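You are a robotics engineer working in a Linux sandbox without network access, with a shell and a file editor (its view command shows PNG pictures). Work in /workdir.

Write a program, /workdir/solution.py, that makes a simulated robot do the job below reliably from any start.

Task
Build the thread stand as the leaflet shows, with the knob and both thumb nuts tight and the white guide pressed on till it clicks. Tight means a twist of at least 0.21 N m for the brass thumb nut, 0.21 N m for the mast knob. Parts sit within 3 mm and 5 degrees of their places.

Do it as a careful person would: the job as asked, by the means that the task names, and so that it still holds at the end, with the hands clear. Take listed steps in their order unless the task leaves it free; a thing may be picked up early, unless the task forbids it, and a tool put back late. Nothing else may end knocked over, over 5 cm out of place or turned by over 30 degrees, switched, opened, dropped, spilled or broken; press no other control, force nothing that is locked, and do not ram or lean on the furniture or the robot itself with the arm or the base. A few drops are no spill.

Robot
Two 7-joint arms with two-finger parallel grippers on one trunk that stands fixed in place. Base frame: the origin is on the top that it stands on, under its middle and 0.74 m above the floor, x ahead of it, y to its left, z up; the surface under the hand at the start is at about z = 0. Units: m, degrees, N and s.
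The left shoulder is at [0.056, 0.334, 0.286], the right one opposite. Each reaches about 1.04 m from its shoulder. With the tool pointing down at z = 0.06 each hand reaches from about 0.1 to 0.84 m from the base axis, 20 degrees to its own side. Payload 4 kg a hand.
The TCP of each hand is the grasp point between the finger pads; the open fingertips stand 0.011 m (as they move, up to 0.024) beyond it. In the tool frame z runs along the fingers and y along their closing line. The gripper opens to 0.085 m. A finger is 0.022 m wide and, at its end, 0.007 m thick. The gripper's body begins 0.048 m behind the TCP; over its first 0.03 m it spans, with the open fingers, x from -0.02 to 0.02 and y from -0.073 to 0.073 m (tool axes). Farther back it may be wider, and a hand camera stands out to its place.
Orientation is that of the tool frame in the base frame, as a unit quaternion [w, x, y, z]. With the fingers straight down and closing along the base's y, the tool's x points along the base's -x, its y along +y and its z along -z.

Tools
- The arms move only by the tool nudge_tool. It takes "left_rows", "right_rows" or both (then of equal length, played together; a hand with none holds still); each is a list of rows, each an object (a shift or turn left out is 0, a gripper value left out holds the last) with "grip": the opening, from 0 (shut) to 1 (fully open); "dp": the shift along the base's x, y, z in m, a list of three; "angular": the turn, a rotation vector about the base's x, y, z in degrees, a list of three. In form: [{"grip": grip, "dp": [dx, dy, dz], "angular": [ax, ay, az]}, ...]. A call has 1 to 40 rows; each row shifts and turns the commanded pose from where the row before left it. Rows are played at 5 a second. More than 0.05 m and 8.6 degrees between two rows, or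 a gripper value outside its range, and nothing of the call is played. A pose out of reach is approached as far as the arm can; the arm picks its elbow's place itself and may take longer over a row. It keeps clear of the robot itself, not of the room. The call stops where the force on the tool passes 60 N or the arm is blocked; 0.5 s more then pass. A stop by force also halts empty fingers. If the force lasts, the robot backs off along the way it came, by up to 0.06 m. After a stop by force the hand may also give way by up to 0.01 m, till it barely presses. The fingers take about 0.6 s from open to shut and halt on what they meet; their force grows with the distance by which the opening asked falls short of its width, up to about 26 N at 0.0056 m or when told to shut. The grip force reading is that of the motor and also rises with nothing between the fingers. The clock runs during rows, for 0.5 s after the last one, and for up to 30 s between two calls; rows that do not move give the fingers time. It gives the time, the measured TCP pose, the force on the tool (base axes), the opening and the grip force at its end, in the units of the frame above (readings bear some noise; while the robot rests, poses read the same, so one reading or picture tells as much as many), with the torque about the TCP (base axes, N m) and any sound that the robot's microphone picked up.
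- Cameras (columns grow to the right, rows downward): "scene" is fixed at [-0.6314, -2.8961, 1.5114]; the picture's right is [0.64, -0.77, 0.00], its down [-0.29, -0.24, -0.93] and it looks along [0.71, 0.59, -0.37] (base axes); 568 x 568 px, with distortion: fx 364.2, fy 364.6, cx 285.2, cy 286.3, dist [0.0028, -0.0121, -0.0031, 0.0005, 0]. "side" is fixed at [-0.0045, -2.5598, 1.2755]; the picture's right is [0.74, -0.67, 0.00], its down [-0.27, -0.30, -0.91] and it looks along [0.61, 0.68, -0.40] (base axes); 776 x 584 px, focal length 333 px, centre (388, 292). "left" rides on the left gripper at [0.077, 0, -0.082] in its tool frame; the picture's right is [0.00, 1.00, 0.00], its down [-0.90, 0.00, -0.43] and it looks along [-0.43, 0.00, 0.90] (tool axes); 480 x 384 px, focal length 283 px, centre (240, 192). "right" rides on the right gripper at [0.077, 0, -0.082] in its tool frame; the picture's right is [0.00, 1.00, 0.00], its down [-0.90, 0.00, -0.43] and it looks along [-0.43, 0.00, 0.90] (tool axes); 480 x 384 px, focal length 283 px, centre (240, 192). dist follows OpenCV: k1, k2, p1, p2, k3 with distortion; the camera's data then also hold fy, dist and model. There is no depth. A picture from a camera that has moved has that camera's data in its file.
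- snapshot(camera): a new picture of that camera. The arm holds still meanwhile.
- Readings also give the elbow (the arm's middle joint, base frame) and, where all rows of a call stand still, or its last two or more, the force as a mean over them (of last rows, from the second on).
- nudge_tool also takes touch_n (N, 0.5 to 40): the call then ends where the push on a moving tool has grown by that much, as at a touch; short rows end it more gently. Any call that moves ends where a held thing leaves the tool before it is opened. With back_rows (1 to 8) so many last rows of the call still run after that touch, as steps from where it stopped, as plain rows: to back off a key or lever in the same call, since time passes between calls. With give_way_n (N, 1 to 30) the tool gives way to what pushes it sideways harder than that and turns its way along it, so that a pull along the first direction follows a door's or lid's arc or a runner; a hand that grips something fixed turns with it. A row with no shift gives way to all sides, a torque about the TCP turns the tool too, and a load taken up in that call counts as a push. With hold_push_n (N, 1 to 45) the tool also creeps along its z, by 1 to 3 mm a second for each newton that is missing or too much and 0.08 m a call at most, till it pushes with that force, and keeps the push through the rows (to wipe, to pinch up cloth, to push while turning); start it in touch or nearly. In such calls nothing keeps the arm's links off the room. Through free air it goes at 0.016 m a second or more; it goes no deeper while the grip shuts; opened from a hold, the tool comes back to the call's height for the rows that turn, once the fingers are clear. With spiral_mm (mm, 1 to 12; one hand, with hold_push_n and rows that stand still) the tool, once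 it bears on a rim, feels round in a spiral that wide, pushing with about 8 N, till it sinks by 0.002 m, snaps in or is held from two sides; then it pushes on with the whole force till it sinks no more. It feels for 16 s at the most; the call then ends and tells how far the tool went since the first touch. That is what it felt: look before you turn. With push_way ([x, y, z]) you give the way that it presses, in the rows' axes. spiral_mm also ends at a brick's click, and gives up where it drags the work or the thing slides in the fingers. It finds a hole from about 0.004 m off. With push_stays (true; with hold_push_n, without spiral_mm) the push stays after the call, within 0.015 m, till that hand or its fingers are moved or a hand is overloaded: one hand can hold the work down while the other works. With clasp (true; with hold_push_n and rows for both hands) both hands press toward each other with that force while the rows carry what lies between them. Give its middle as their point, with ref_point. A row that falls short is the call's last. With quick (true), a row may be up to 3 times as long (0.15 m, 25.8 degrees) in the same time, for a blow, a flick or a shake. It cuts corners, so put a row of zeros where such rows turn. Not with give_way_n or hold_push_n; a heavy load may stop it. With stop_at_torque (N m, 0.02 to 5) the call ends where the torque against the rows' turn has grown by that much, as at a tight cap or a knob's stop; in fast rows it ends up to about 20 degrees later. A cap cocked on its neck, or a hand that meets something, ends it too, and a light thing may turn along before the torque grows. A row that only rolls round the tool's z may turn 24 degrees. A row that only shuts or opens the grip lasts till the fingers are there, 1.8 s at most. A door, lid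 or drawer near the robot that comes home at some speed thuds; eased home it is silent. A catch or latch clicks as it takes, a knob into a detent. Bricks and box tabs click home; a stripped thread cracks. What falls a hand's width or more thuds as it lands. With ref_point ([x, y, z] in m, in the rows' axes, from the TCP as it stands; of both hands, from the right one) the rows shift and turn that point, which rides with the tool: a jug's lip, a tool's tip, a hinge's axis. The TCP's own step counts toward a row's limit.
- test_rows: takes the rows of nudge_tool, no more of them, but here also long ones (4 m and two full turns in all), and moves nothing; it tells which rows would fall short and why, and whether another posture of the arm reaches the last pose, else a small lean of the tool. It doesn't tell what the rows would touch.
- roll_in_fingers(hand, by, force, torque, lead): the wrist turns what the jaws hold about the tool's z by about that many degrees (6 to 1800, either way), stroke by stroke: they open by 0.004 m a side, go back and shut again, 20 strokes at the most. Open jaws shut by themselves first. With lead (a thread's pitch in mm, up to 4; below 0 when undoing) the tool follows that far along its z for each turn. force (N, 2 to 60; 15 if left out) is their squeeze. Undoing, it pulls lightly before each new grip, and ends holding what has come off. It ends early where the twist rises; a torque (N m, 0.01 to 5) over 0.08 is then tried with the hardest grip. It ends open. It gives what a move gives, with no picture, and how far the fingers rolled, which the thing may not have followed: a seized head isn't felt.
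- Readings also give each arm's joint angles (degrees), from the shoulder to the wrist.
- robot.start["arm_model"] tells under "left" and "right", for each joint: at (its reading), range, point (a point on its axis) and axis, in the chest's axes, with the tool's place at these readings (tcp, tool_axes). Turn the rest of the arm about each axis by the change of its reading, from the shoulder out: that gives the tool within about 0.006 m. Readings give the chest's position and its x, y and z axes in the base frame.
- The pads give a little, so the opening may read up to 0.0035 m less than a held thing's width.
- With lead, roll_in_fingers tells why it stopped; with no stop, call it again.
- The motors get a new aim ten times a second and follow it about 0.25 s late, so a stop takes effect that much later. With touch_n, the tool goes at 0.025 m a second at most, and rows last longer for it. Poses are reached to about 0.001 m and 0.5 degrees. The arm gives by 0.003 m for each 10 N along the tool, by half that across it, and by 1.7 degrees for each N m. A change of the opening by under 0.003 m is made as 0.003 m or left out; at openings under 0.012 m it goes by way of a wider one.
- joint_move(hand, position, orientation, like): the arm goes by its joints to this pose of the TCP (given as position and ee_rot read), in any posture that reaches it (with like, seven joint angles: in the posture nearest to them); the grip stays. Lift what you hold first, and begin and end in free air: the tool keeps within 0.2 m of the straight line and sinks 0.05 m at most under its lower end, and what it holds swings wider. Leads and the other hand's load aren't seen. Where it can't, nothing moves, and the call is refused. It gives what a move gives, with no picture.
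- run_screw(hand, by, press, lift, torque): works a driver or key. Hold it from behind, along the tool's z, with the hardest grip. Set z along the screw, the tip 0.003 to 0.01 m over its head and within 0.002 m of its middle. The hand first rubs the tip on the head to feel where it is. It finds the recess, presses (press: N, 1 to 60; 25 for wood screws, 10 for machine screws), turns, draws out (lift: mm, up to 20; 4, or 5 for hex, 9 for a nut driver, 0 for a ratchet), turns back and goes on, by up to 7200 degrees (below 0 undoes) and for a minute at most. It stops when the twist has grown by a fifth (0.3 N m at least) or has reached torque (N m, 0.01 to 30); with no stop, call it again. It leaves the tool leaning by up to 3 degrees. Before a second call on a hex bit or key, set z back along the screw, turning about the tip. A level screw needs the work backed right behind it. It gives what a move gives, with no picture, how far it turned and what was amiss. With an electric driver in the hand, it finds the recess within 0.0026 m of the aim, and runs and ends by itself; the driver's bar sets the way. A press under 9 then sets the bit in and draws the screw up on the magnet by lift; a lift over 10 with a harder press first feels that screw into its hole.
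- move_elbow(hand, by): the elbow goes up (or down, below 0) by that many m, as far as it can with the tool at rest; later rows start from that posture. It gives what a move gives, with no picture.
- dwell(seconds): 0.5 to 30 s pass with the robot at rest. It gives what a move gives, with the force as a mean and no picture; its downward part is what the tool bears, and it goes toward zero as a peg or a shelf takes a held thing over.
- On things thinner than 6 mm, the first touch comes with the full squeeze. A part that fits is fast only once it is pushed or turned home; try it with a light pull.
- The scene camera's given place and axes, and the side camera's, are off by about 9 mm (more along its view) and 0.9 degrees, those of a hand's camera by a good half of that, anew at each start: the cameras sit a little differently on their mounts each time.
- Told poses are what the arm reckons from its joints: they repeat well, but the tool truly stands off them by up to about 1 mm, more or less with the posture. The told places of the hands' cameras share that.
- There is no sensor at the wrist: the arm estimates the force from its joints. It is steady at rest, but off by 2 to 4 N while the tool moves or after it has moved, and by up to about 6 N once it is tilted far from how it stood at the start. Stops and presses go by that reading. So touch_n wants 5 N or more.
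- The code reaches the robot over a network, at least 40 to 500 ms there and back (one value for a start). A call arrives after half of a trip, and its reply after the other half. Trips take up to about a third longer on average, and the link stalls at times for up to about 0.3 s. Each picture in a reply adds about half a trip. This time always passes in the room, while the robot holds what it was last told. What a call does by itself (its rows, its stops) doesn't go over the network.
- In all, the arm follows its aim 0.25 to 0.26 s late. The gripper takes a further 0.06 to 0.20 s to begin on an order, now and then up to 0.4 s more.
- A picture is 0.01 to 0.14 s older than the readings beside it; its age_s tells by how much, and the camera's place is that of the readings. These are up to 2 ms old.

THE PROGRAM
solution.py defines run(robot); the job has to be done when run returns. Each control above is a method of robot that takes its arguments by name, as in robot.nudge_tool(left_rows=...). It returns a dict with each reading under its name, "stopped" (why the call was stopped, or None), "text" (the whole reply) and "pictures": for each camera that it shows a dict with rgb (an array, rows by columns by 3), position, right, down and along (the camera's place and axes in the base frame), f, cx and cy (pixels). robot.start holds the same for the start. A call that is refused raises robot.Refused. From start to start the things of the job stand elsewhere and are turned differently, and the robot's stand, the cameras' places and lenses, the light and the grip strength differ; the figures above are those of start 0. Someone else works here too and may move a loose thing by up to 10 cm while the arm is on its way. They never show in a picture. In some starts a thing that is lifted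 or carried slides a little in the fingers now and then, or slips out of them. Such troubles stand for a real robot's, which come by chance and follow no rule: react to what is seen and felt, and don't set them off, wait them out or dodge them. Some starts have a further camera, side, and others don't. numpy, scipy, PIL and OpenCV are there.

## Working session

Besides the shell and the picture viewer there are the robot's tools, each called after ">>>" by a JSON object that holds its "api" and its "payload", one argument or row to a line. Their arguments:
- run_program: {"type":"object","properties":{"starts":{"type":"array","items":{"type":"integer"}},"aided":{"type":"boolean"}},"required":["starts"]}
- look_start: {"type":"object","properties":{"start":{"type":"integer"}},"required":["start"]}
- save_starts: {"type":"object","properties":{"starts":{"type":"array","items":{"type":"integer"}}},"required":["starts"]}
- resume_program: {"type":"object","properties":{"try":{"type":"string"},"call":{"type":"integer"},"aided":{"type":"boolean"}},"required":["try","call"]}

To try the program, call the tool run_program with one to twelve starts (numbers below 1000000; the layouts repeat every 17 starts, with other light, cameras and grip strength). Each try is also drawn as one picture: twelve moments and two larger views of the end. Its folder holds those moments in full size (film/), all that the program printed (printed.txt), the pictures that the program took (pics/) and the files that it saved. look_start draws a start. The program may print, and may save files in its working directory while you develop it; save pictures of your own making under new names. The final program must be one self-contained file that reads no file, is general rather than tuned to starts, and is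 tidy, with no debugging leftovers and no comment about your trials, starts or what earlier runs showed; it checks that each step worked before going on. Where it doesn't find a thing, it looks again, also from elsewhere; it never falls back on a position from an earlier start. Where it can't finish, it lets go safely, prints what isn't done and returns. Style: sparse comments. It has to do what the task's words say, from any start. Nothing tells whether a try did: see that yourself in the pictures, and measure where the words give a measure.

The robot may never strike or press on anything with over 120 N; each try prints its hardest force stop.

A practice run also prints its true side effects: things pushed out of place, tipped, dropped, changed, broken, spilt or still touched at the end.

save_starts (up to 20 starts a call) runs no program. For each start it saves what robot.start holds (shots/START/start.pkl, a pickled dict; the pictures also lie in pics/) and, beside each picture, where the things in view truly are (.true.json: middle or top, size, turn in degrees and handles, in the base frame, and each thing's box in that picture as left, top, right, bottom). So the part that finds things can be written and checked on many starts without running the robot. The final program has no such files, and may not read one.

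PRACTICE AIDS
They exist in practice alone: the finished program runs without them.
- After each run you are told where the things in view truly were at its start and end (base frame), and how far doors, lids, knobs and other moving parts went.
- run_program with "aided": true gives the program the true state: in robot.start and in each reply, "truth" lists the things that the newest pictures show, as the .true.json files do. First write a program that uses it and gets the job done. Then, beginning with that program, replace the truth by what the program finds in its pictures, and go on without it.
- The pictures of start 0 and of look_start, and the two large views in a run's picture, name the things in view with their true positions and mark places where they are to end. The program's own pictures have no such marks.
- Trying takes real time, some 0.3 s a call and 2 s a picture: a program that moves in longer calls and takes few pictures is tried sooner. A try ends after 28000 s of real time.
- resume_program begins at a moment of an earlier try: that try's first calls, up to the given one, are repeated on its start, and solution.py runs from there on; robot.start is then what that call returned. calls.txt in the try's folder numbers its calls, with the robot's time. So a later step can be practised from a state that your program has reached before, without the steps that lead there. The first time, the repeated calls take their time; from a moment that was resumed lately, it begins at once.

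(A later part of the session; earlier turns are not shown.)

```bash
cd /workdir && wc -l src/*.py && ls
```

```text
  109 src/a_head.py
  152 src/b_shapes.py
  104 src/c_parts.py
  224 src/d_view.py
  150 src/e_arm.py
  199 src/f_bench.py
  129 src/g_space.py
  173 src/h_plan.py
  109 src/i_scout.py
  110 src/j_keep.py
  143 src/k_handle.py
  231 src/l_build.py
 1833 total
build.sh
cal0.pkl
colours.pkl
core.py
core_old.py
crop.py
cz.py
dev.py
dev_log.py
dg.py
drop.py
ds.py
dsl.py
e1.py
e2.py
e3.py
e4.py
e5.py
ed.py
exp1.py
exp2.py
exp3.py
exp4.py
exp5.py
exp6.py
exp7.py
exp8.py
exph.py
found1.pkl
found10.pkl
found11.pkl
found12.pkl
found13.pkl
found15.pkl
found16.pkl
found2.pkl
found3.pkl
found5.pkl
found6.pkl
found8.pkl
found9.pkl
kin.py
lay.py
lib0.py
m0.png
m1.png
m2.png
m3.png
mc.py
mk.py
mock.py
mont.py
mv.py
o1.txt
o2.txt
ov.py
pics
prof
runs
rv.py
sc.py
shots
show.py
solution.py
src
src_c5
src_c7
start0
t1.py
t10.py
t11.py
t12.py
t13.py
t14.py
t15.py
t16.py
t17.py
t18.py
t19.py
t2.py
t20.py
t21.py
t22.py
t23.py
t24.py
t25.py
t26.py
t27.py
t28.py
t29.py
t3.py
t30.py
t31.py
t32.py
t33.py
t34.py
t35.py
t4.py
t5.py
t6.py
t7.py
t8.py
t9.py
tiles1.pkl
tiles10.pkl
tt.py
tt2.py
v.png
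vis0.py
wy.py
```

```bash
cd /workdir && cat src/l_build.py
```

```text
# ---------------------------------------------------------------- screwing

class Screwing:
    """Turns a load that bears on its stud by strokes of the wrist; the TCP is at seat once it is down."""

    def __init__(self, load, space, seat):
        self.load, self.arm, self.seat, self.turned = load, load.arm, seat, 0
        self.low, self.high = (self.free_roll(space, sign) for sign in (-1, 1))

    def free_roll(self, space, sign):
        *q, roll = self.arm.present_posture()
        while sign * roll < STROKE and space.room([*q, roll + 10 * sign], self.load.grasp.letting_go) > 2 * MM:
            roll += 10 * sign
        return np.clip(roll, -STROKE, STROKE)

    def turn(self, degrees, step, **options):
        start = self.arm.roll
        stopped = self.arm.play(rolls(self.arm.aim, degrees, step), **options)
        self.turned += self.arm.roll - start
        return bool(stopped)

    def stroke(self, start, degrees, step=23.5, sink=0, **options):
        """Takes a new grip at this roll of the wrist and turns; tells whether the twist stopped it."""
        aim = self.arm.aim
        upright = Pose([*self.seat[:2], max(aim.p[2] - sink, self.seat[2])], swing(aim.z, -EZ) @ aim.R)
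        back = rolls(upright, start - self.arm.roll)
        self.arm.play([aim, upright, *back, back[-1]], self.load.grasp.loose, 0)
        if self.load.slipped():
            raise Trouble(f'the {self.load.thing.kind.name} has come off')
        return self.turn(degrees, step, **options)

    def holds(self, torque, degrees=42):
        return self.stroke(min(self.arm.roll, self.high - degrees), degrees, 3, stop_at_torque=torque)

    def tighten(self, torque):
        """Whether the load holds against this twist, both before and after a last hard turn."""
        if not self.holds(torque):
            return False
        self.holds(0.5, 21)
        return self.holds(torque)

    def run(self):
        """Tells whether the load is on and tight; one that jams at once is undone again."""
        span = self.high - self.low
        sink = LEAD * span / 360
        self.arm.push(5, 4)
        self.turn(max(0, self.high - self.arm.roll), 15, hold_push_n=5, stop_at_torque=0.45)
        self.arm.line(self.arm.pose)
        torque = 0.28
        while not (self.stroke(self.low, span, sink=sink, stop_at_torque=torque) and self.tighten(torque)):
            if self.turned > 4200 or span < 60:
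                return False
            torque = 0.28 if self.turned < 3000 else 0.23
        if self.turned > 1400:
            return True
        for _ in range(int(self.turned / max(span, 45)) + 2):
            self.stroke(self.high, -span, sink=-sink)
        return False


# ---------------------------------------------------------------- building

class Builder(Handler):
    def __init__(self, robot):
        super().__init__(robot)
        self.built = []

    def true_place(self, view, goal):
        """The shift from where goal is thought to be to where this view shows it."""
        bench = self.bench
        plate = fit(BARE_PLATE, bench.base.pose, [view], (1, 1, 0.5), (0.05, 0.05, 0.2), others=bench.things(bench.base))
        top = goal.pose.up(goal.rise).p
        shift = plate(bench.base.pose.local(top)) - top
        for mast in [t for t in self.built if t.kind.turns == 4][-1:]:
            seed = mast.pose.shifted(shift)
            seen = fit(mast.shape, seed, [view], (0.7, 0.7, 0.5), (0.5, 0.5, 1), others=bench.things(mast))
            shift = seen(mast.pose.local(top)) - top
        return shift * [1, 1, 0]

    def insert(self, goal):
        """Puts the load on its post or into its socket; a nut or the knob is screwed tight."""
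        load = self.load
        arm, kind = load.arm, load.thing.kind
        for last_try in (False, False, True):
            view, pose = self.hover(goal)
            if kind.screwed and (angle(load.hold.z, -EZ) > 5 or abs(load.hold(kind.shape.middle)[0]) > 3 * MM):
                raise Trouble(f'the {kind.name} has slid in the fingers')
            pose = pose.shifted(self.true_place(view, goal))
            depth = goal.pose.p[2] + goal.rise - pose.p[2]
            tool = pose * load.hold.inv()
            left = self.lower(tool, depth)
            if kind.screwed:
                if abs(left - depth) < 6 * MM and Screwing(load, self.space(arm), np.r_[pose.p[:2], tool.p[2]]).run():
                    return
            else:
                if left > 3 * MM:
                    arm.push(10, 8, **{'spiral_mm': 4} if left > depth - 5 * MM else {})
                if arm.pose.p[2] - tool.p[2] < max(3 * MM, depth - (0.006 if last_try and kind.turns == 4 else 0.012)):
                    return
            arm.line(arm.aim.up(tool.p[2] + depth + HOVER - arm.aim.p[2]), 0.005)
            arm.reckon()
        raise Trouble(f'the {kind.name} does not go on')

    def press(self, thing):
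        """Presses the guide down with the shut fingertips till it clicks."""
        grasp = grasps(GUIDE)[0][1].moved_to(Pose((0, 0, GUIDE.shape.height + fingertip(0) + 8 * MM), DOWN))
        for arm in sorted(self.arms.values(), key=lambda a: norm(a.pose.p - thing.middle)) * 2:
            _, pose, _ = easiest(self.space(arm), spins(GUIDE, thing.pose), grasp, hand_boxes(0), 3 * MM, 0.03, arm.present_posture())
            if pose and not self.clicked():
                with reported():
                    self.travel(arm, (pose * grasp.tool).up(0.02), 0)
                    arm.line(pose * grasp.tool)
                    for newtons in (6, 22, 32, 44):
                        if not self.clicked():
                            arm.push(newtons, 8)
                    self.withdraw(arm, 0.04)
        if not self.clicked():
            raise Trouble('the guide has not clicked')

    def clicked(self):
        return any(sound in arm.heard for arm in self.arms.values() for sound in ('snap', 'click'))

    def views_round(self, view, thing):
        """This view and then, as they are asked for, views of the part from other sides."""
        yield view
        for side in (-45, 45, 135):
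            yield from filter(None, [self.look_at(view.arm, thing.middle, 0.22, side, 15)])

    def seat_in(self, view, thing, goal):
        """How well the view shows the part on its post, and how high over its place."""
        others, best = self.bench.things(thing), (0, 0)
        for rise in np.arange(0, goal.rise + 2 * MM, 1.5 * MM):
            pose = fit(thing.shape, goal.pose.up(rise), [view], (1, 1, 0.7), (1, 1, 1), others=others, reaches=(2, 1.5))
            best = max(best, (likeness(thing.kind, pose, [view], others) - 0.1 * (rise > 2.5 * MM), pose.p[2] - goal.pose.p[2]))
        return best

    def confirm(self, thing, view, goal):
        """Makes sure from pictures that the part is down on its place."""
        readings = []
        for view in self.views_round(view, thing):
            readings.append(self.seat_in(view, thing, goal))
            if readings[-1][0] > 0.28 and readings[-1][1] < 3.3 * MM:
                return
        score, rise = max(readings)
        thing.pose, thing.racked = goal.pose.up(rise), True
        if score <= 0.28:
            thing.lose()
        raise Trouble(f'the {thing.kind.name} is not down on its place')

    def skew(self, view, beam):
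        """By how many degrees the guide arm is turned from its place."""
        place, others = self.bench.base.pose * beam.seat, self.bench.things(beam)
        for view in self.views_round(view, beam):
            poses = [fit(beam.shape, place * at(0, 0, 0, yaw), [view], (2, 2, 1), (1, 1, 4), others=others, reaches=(5, 3, 2, 1.5))
                     for yaw in range(-12, 13, 3)]
            score, yaw = max((likeness(beam.kind, pose, [view], others), bearing(place.R.T @ pose.R[:, 0])) for pose in poses)
            if score > 0.35:
                return yaw
        raise Trouble('the guide arm is not to be made out')

    def square(self, view, grasp):
        """Tightening the knob twists the masts in their play; this turns them back, by the knob."""
        arm, beam = view.arm, next(t for t in self.built if t.kind is GUIDE_ARM)
        for _ in range(6):
            above = view.tool
            skew = self.skew(view, beam)
            if abs(skew) < 1.5:
                return
            self.travel(arm, above, grasp.loose)
            arm.line(above.up(-grasp.back), 0.01)
            arm.grip(0)
            arm.play(rolls(arm.aim, skew, 1), stop_at_torque=0.22)
            self.withdraw(arm, grasp.back, grasp.loose)
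            view = self.look(arm)
        raise Trouble('the guide arm stands askew')

    def put_on(self, kind, goal):
        """Brings a part of this kind to goal, by way of a resting place if need be; returns it, its grasp and a view of it."""
        for _ in range(12):
            free = [t for t in self.bench.parts if t.kind is kind and not t.seat]
            thing = min(free, key=lambda t: norm(t.middle - goal.pose.p) if t.pose else 0)
            try:
                step = self.fetch(thing, goal)
                if step is not goal:
                    self.set_down(step)
                    continue
                grasp = self.load.grasp
                self.insert(goal)
                view = self.let_go(goal.pose)
                self.confirm(thing, view, goal)
                return thing, grasp, view
            except Trouble as trouble:
                print(trouble)
                self.recover()
                if not thing.pose and thing.haunts and norm((thing.haunts[-1].middle - goal.pose.p)[:2]) < 0.02:
                    thing.haunts += goal.haunts(kind)
        raise Trouble(f'the {kind.name} could not be fitted')

    def build_in(self, kind, place, entry):
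        thing, grasp, view = self.put_on(kind, Goal(kind.shape, self.bench.base.pose * place, BOARD_TOP + entry * MM))
        thing.seat = place
        if kind is GUIDE:
            self.press(thing)
        if kind is KNOB:
            self.square(view, grasp)
        self.built.append(thing)

    def build(self):
        for step in STEPS[len(self.built):]:
            self.build_in(*step)

    def clear_off(self):
        for arm in self.arms.values():
            try:
                self.travel(arm, PARKED[arm.hand], FULL_OPENING)
            except Trouble:
                self.withdraw(arm, 0.1)


def run(robot):
    builder = Builder(robot)
    try:
        builder.get_bearings()
        builder.take_stock()
        builder.build()
        print('The thread stand is built.')
    except Trouble as trouble:
        print(f'Stopped: {trouble}. Not done:', ', '.join(step[0].name for step in STEPS[len(builder.built):]))
    builder.clear_off()
```

```bash
cd /workdir && cat src/a_head.py src/b_shapes.py src/c_parts.py
```

```text
"""Builds the thread stand: finds each part with the hand cameras, fits it, and checks it."""
import contextlib
import copy
import functools
import itertools

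import cv2
import numpy as np
from scipy.spatial import ConvexHull
from scipy.spatial.transform import Rotation

MM = 1e-3
EX, EY, EZ = np.eye(3)
DOWN = np.diag([1.0, -1, -1])


class Trouble(Exception):
    """A step went wrong; it may be tried again."""


@contextlib.contextmanager
def reported():
    try:
        yield
    except Trouble as trouble:
        print(trouble)


# ---------------------------------------------------------------- geometry

def norm(v):
    return np.sqrt((np.asarray(v) ** 2).sum(-1))


def unit(v):
    return np.asarray(v) / (norm(v)[..., None] + 1e-12)


def turn(axis, degrees):
    return cv2.Rodrigues(unit(axis) * np.radians(degrees))[0]


def rotation_vector(R):
    return Rotation.from_matrix(R).as_rotvec(degrees=True)


def bearing(v):
    return np.degrees(np.arctan2(v[1], v[0]))


def angle(a, b):
    return np.degrees(np.arccos(np.clip(unit(a) @ unit(b), -1, 1)))


def wrap(degrees, period=360):
    return (degrees + period / 2) % period - period / 2


def swing(a, b):
    """The least rotation that takes direction a to direction b."""
    axis = np.cross(a, b)
    if norm(axis) < 1e-9:
        axis = np.cross(a, EX if abs(a[0]) < 0.9 else EY)
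    return turn(axis, angle(a, b))


def grid(*ticks):
    return np.stack(np.meshgrid(*ticks, indexing='ij'), -1).reshape(-1, len(ticks))


class Pose:
    def __init__(self, p=(0, 0, 0), R=np.eye(3)):
        self.p, self.R = np.array(p, float), np.array(R, float)

    def __mul__(self, other):
        return Pose(self.p + self.R @ other.p, self.R @ other.R)

    def __call__(self, points):
        return np.asarray(points) @ self.R.T + self.p

    @property
    def z(self):
        return self.R[:, 2]

    def inv(self):
        return Pose(-self.R.T @ self.p, self.R.T)

    def local(self, points):
        return (np.asarray(points) - self.p) @ self.R

    def shifted(self, d):
        return Pose(self.p + d, self.R)

    def up(self, dz):
        return self.shifted(dz * EZ)

    def turned(self, R, about):
        return Pose(about + R @ (self.p - about), R @ self.R)

    def degrees_to(self, other):
        return np.degrees(np.arccos(np.clip(((self.R * other.R).sum() - 1) / 2, -1, 1)))

    def toward(self, other, share):
        w = rotation_vector(other.R @ self.R.T)
        return Pose(self.p + share * (other.p - self.p), turn(w, share * norm(w)) @ self.R)


def at(x, y, z, yaw=0):
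    return Pose(np.array([x, y, z]) * MM, turn(EZ, yaw))


# ---------------------------------------------------------------- shapes (sizes in mm)

class Turned:
    """A solid of revolution; its profile (r, z) runs from the bottom outward, up and inward."""

    def __init__(self, profile, at=(0, 0, 0)):
        self.at = np.array(at) * MM
        self.profile = V = np.array(profile, float) * MM
        step = np.roll(V, -1, 0) - V
        self.normals = unit(np.c_[step[:, 1], -step[:, 0]])
        self.z0 = V[:, 1].min() - MM
        cells = np.round((V - [0, self.z0]) * 5000).astype(np.int32)
        self.grid = np.zeros(cells.max(0)[::-1] + 6, np.uint8)
        cv2.fillPoly(self.grid, [cells], 1)
        self.grid = cv2.erode(self.grid, np.ones((3, 3), np.uint8))

    def inside(self, P):
        P = P - self.at
        col = (np.hypot(P[..., 0], P[..., 1]) * 5000 + 0.5).astype(int)
        row = ((P[..., 2] - self.z0) * 5000 + 0.5).astype(int)
        return self.grid[row.clip(0, len(self.grid) - 1), col.clip(0, self.grid.shape[1] - 1)] > 0

    def edges(self, eye, spacing):
        """Points, tangents and the normals of the faces on either side, for rims and limbs."""
        eye = eye - self.at
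        out = []
        for k, (r, z) in enumerate(self.profile):
            before, after = self.normals[k - 1], self.normals[k]
            if r > 0:
                t = np.linspace(0, 2 * np.pi, max(12, int(2 * np.pi * r / spacing)), endpoint=False)
                e = np.c_[np.cos(t), np.sin(t), 0 * t]
                out.append((r * e + z * EZ, e[:, [1, 0, 2]] * [-1, 1, 0],
                            before[0] * e + before[1] * EZ, after[0] * e + after[1] * EZ))
            r2, z2 = self.profile[(k + 1) % len(self.profile)]
            count = int(np.hypot(r2 - r, z2 - z) / spacing)
            if after[0] < 0.05 or not count:
                continue
            cosine = (after[0] * r + after[1] * (z - eye[2])) / (after[0] * np.hypot(*eye[:2]) + 1e-9)
            for side in (-1, 1) if abs(cosine) < 1 else ():
                t = np.arctan2(eye[1], eye[0]) + side * np.arccos(cosine)
                e = np.array([np.cos(t), np.sin(t), 0])
                a, b = r * e + z * EZ, r2 * e + z2 * EZ
                P = a + (np.arange(count)[:, None] + 0.5) / count * (b - a)
                n, lean = after[0] * e + after[1] * EZ, 0.01 * unit(eye - P)
                out.append((P, np.tile(unit(b - a), (count, 1)), n + lean, n - lean))
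        P, T, A, B = map(np.vstack, zip(*out))
        return P + self.at, T, A, B

    def surface(self, spacing):
        out = []
        for a, b, n in zip(self.profile, np.roll(self.profile, -1, 0), self.normals):
            count = max(1, int(round(norm(b - a) / spacing)))
            for r, z in a + np.arange(count)[:, None] / count * (b - a) if max(a[0], b[0]) > 0 else ():
                t = np.linspace(0, 2 * np.pi, max(1, int(np.ceil(2 * np.pi * r / spacing))), endpoint=False)
                out.append(np.c_[r * np.cos(t), r * np.sin(t), z + 0 * t])
        return np.vstack(out) + self.at


class Block:
    """A box from z0 to z1 with edges of radius soft; hole is the half width and depth of a square one."""

    def __init__(self, half_x, half_y, z0, z1, hole=(0, 0), at=(0, 0), soft=0.3):
        self.mid = np.array([*at, (z0 + z1) / 2]) * MM
        self.half = np.array([half_x, half_y, (z1 - z0) / 2]) * MM
        self.hole, self.soft = np.array(hole) * MM, soft * MM

    def inside(self, P):
        Q = P - self.mid
        hollow = (abs(Q[..., :2]) < self.hole[0]).all(-1) & (Q[..., 2] > self.half[2] - self.hole[1])
        return (norm(np.maximum(abs(Q) - self.half + self.soft, 0)) < self.soft - 0.2 * MM) & ~hollow

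    def edges(self, eye, spacing):
        axes, lines = np.eye(3), []
        for k, s, t in itertools.product(range(3), (-1, 1), (-1, 1)):
            a, b = s * axes[k - 1], t * axes[k - 2]
            core = (a + b) * (self.half - self.soft)
            sight = eye - self.mid - core
            out = unit(a + b if (sight @ a) * (sight @ b) > 0 else abs(sight @ b) * a + abs(sight @ a) * b)
            lines.append((core + self.soft * out, axes[k], self.half[k] - 2 * self.soft, a, b))
        for a, b in ((EX, EY), (EY, EX), (-EX, EY), (-EY, EX)) if self.hole[0] else ():
            lines.append((a * self.hole[0] + self.half[2] * EZ, b, self.hole[0], EZ, -a))
        counts = [max(1, int(2 * line[2] / spacing)) for line in lines]
        mid, T, half, A, B = (np.repeat(column, counts, 0) for column in zip(*lines))
        along = np.concatenate([(2 * np.arange(n) + 1) / n - 1 for n in counts]) * half
        return self.mid + mid + along[:, None] * T, T, A, B

    def surface(self, spacing):
        Q = grid(*[np.linspace(-1, 1, 1 + int(np.ceil(2 * h / spacing))) for h in self.half])
        return self.mid + Q[abs(Q).max(1) > 0.999] * self.half


class Boxes:
    """Boxes given as x0, x1, y0, y1, z0, z1 and, perhaps, the radius of their edges along z."""

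    def __init__(self, boxes):
        spans = np.array([box[:6] for box in boxes]).reshape(-1, 3, 2) * MM
        self.round = np.array([sum(box[6:]) for box in boxes]) * MM
        self.mid, half = spans.mean(2), np.ptp(spans, axis=2) / 2
        self.corners = self.mid[:, None] + grid((-1, 1), (-1, 1), (-1, 1)) * half[:, None]
        self.core = half - self.round[:, None] * [1, 1, 0]

    def gaps(self, P):
        x, y, z = np.maximum(abs(P.T[:, :, None] - self.mid.T[:, None]) - self.core.T[:, None], 0)
        return np.sqrt((np.maximum(np.sqrt(x * x + y * y) - self.round, 0) ** 2 + z * z).min(1))


class Shape:
    def __init__(self, *solids, spacing=3):
        self.solids = solids
        skins = [s.surface(spacing * MM) for s in solids]
        self.skin = np.vstack(skins)
        self.spans = np.array([(P.min(0), P.max(0)) for P in skins])
        self.hull = self.skin[ConvexHull(self.skin).vertices]
        self.height = self.skin[:, 2].max()
        self.middle = (self.skin.min(0) + self.skin.max(0)) / 2
        self.radius = norm(self.skin - self.middle).max()
        self.bounds = Boxes([np.c_[self.skin.min(0), self.skin.max(0)].ravel() / MM])

    def inside(self, P):
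        return np.any([s.inside(P) for s in self.solids], 0)

    def hides(self, P, eye):
        """Which of the points lie behind this shape as seen from eye."""
        way = unit(eye - P) + 1e-9
        ends = (self.spans[:, :, None] - P) / way
        firsts, lasts = ends.min(1).max(2).clip(0.8 * MM), np.minimum(ends.max(1).min(2), norm(eye - P))
        hidden = np.zeros(len(P), bool)
        for k in np.nonzero((firsts < lasts).any(1))[0]:
            hit = firsts[k] < lasts[k]
            steps = firsts[k, hit, None] + (lasts - firsts)[k, hit, None] * (np.arange(16) / 16) ** 1.6
            hidden[hit] |= self.solids[k].inside(P[hit, None] + steps[..., None] * way[hit, None]).any(1)
        return hidden

    def outline(self, eye, spacing):
        """The edges seen from eye: points, tangents, and outward normals (zero on inner creases)."""
        P, T, A, B = map(np.vstack, zip(*[s.edges(eye, spacing) for s in self.solids]))
        front_a, front_b = ((eye - P) * A).sum(1) > 0, ((eye - P) * B).sum(1) > 0
        rim = front_a != front_b
        keep = (rim | (front_a & front_b & ((A * B).sum(1) < 0.75))) & (P[:, 2] > -MM)
        P, T, N = P[keep], T[keep], (unit(A + B) * rim[:, None])[keep]
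        seen = ~self.hides(P, eye)
        return P[seen], T[seen], N[seen]


def rod(r, z0, z1, at=(0, 0, 0)):
    return Turned([(0, z0), (r, z0), (r, z1), (0, z1)], at)


def ring(inner, outer, z0, z1, at=(0, 0, 0)):
    return Turned([(inner, z0), (outer, z0), (outer, z1), (inner, z1)], at)


# ---------------------------------------------------------------- the kit

class Kind:
    """A kind of part; the pads may close on it at the heights in holds.

    tint bounds log(red / green), log(blue / green) and log(green), all against the board's wood.
    rests are the tilts at which it lies still, asides those at which it may be put down (from a small
    one it rocks upright). turns is its symmetry (0: round)."""

    def __init__(self, name, shape, tint=None, holds=(), rests=(0,), asides=(0,), turns=0, screwed=False):
        self.name, self.shape, self.turns, self.rests, self.screwed = name, shape, turns, rests, screwed
        self.tint, self.holds, self.width = np.array(tint), np.array(holds) * MM, np.ptp(shape.skin[:, 1])
        self.asides, self.leans = asides, () if turns else (14, 35) if shape.radius < 0.02 else (14,)
        self.rolls, self.lengthwise = not turns and max(rests) > 0, EX if turns == 2 else EZ

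    def attitudes(self, tilt, yaw=None):
        """The ways in which it may be turned at this tilt; with yaw, only those along that line."""
        yaws = (yaw, yaw + 180) if yaw is not None else range(0, 360 if tilt % 180 else 1, 45 if tilt in self.leans else 15)
        return [turn(EZ, yaw) @ turn(EY, tilt) for yaw in yaws]


class Thing:
    """Something on the bench. It has a seat once it is built in; while it is lost it has no pose, only haunts."""

    def __init__(self, kind, pose=None, leaning=False, racked=False):
        self.kind, self.shape, self.pose, self.leaning, self.racked = kind, kind.shape, pose, leaning, racked
        self.views, self.score, self.seat, self.haunts = [], 0, None, []

    def become(self, other):
        vars(self).update(vars(other))

    def leave(self):
        self.haunts = self.haunts[-1:] + [Thing(self.kind, self.pose, self.leaning, self.racked)]
        self.racked = False

    def lose(self):
        self.leave()
        self.pose = None

    @property
    def middle(self):
        return self.pose(self.shape.middle)


def grey(darkest, brightest):
    return (-0.25, -0.04), (0.12, 0.42), (darkest, brightest)


ANY = (-5, 5)
GREEN = (-0.7, -0.15), (-0.02, 0.32), ANY
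CONE = Shape(Turned([(19, 0), (29, 0), (29, 5.5), (28.6, 5.6), (20.2, 99), (11, 100.5), (11, 112), (7.5, 112), (7.5, 90)]))
GUIDE = Kind('china guide', Shape(Turned([(3.8, 0), (9, 0), (9, 11.6), (6.4, 15.2), (6.4, 16.2), (9, 19.5), (9, 23.9),
                                          (0, 23.9), (0, 12), (3, 12)])), grey(-0.3, 5), [11], (0, 90, 180), (0, 90))
DISC = Kind('tension disc', Shape(Turned([(4, 0), (15, 0.9), (15, 3.5), (4, 4.4)])), grey(-1, 5), [2.5])
SPRING = Kind('tension spring', Shape(ring(4.5, 6.6, 0, 17.8)), grey(-5, -0.5), [13, 9], (0, 90), (0, 90))
NUT = Kind('brass thumb nut', Shape(Turned([(2.7, 0), (7, 0), (7, 4), (13.6, 4), (13.6, 14), (2.7, 14)])),
           ((-0.22, 0.25), (-1.1, -0.19), ANY), [10], (0, 90, 180), (0, 22, 90), screwed=True)
PAD = Kind('cork pad', Shape(ring(4.4, 29, 0, 9.6)), ((0.055, 0.17), (-0.26, -0.07), ANY), [6], asides=(0, 20))
HOLDER = Kind('cone holder', Shape(Turned([(4.2, 0), (18.3, 0), (14.3, 40), (10.4, 41), (10.4, 54), (4.2, 54)])),
              ((-0.25, 0.05), (0.03, 0.45), (-5, -0.7)), [49, 28], (0, 96, 180), (0, 96))
PURPLE = Kind('purple yarn cone', CONE, ((0, 0.45), (0.65, 1.3), ANY), [66, 80], (0, 95), (0, 95))
ORANGE = Kind('orange yarn cone', CONE, ((0.35, 0.85), (-1.4, -0.5), ANY), [66, 80], (0, 95), (0, 95))
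GREEN_MAST = Kind('green mast', Shape(Block(5, 5, 0, 20), Block(9, 9, 20, 130, hole=(5.6, 20))),
                  GREEN, [110, 70], [90], [90], turns=4)
SILVER_MAST = Kind('silver mast', Shape(Block(5, 5, 0, 20), Block(9, 9, 20, 120), Block(5, 5, 120, 128), rod(2.5, 128, 138)),
                   ((-0.25, 0.06), (-0.03, 0.42), (-0.9, 5)), [104, 70], [90], [90], turns=4)
GUIDE_ARM = Kind('guide arm', Shape(Block(57, 11, 0, 10, hole=(5.7, 11)), *[ring(4.5, 11, 1, 9, (x, 0, 0)) for x in (-66, 66)]),
                 GREEN, [6], turns=2)
KNOB = Kind('mast knob', Shape(Turned([(2.5, 0), (7.7, 0), (7.7, 11), (13.7, 11), (13.7, 22.5), (12.2, 24), (0, 24),
                                       (0, 10), (2.5, 10)])),
            ((0.4, 1.6), (0.15, 0.6), ANY), [19], (0, 62, 90, 180), (0, 12, 62, 90), screwed=True)

LEAD = 1.0 * MM
BOARD_TOP = 9 * MM
PLATE = Block(105, 75, -9, 13, soft=2)
POSTS = [solid for x in (-66, 66) for solid in
         (rod(9, 13, 23.8, (x, -52, 0)), rod(3, 23.8, 59, (x, -52, 0)), rod(4, 13, 89, (x, 32, 0)))]
POSTS += [rod(7, 13, 24, (0, -52, 0)), rod(3, 24, 35, (0, -52, 0)), Block(13, 13, 13, 37, (5.5, 20), (0, 32))]
BASE = Kind('base', Shape(PLATE, *POSTS, spacing=4))
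BARE_PLATE = Shape(PLATE, spacing=20)
LEAFLET = Kind('leaflet', Shape(*[Block(214, half, z0, z1, at=(0, y)) for y, half, z0, z1 in
                                  ((0, 155, -8, 1), (-10, 125, -40, -8), (-22, 90, -85, -40), (-37, 55, -140, -85))], spacing=10))
RACK = Kind('rack', Shape(*[Block(14, 14, 0, 21, at=(x, -110)) for x in (-345, 345)],
                          *[Block(4, 22, 0, 8, at=(x, -122)) for x in (-35, 35)],
                          *[rod(3, 0, 16, (s * x, -32, 0)) for s in (-1, 1) for x in (155, 217, 275)]))
STOOLS = Kind('stools', Shape(*[Block(90, 100, -9, 110, at=(x, 415)) for x in (-650, 375)], spacing=10))

# Where the board holds the parts that come racked, from the middle of the base.
RACKED = [(DISC, at(s * x, -32, 10)) for s in (-1, 1) for x in (155, 217)]
RACKED += [(SPRING, at(x, -32, 10)) for x in (-275, 275)]
RACKED += [(GREEN_MAST, at(-345, -110, 1)), (SILVER_MAST, at(345, -110, 1)), (GUIDE_ARM, at(0, -122, 8))]
LOOSE = [PURPLE, ORANGE, KNOB, HOLDER, HOLDER, NUT, NUT, PAD, PAD, GUIDE]

# The leaflet's steps: the part, its place on the base, and the height (mm) of the post or socket that it goes on.
SIDES = (-66, 66)
STEPS = [(GUIDE, at(0, -52, 24), 35)]
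STEPS += [(DISC, at(x, -52, z), 59) for x in SIDES for z in (24, 28.4)]
STEPS += [(kind, at(x, -52, z), 59) for kind, z in ((SPRING, 32.8), (NUT, 50.8)) for x in SIDES]
STEPS += [(kind, at(x, 32, z), 89) for kind, z in ((PAD, 13.6), (HOLDER, 23.8)) for x in SIDES]
STEPS += [(PURPLE, at(-66, 32, 23.8), 89), (ORANGE, at(66, 32, 23.8), 89)]
STEPS += [(GREEN_MAST, at(0, 32, 17.8), 37.5), (SILVER_MAST, at(0, 32, 127.8), 147.8)]
STEPS += [(GUIDE_ARM, at(0, 32, 248), 266), (KNOB, at(0, 32, 258), 265)]
```

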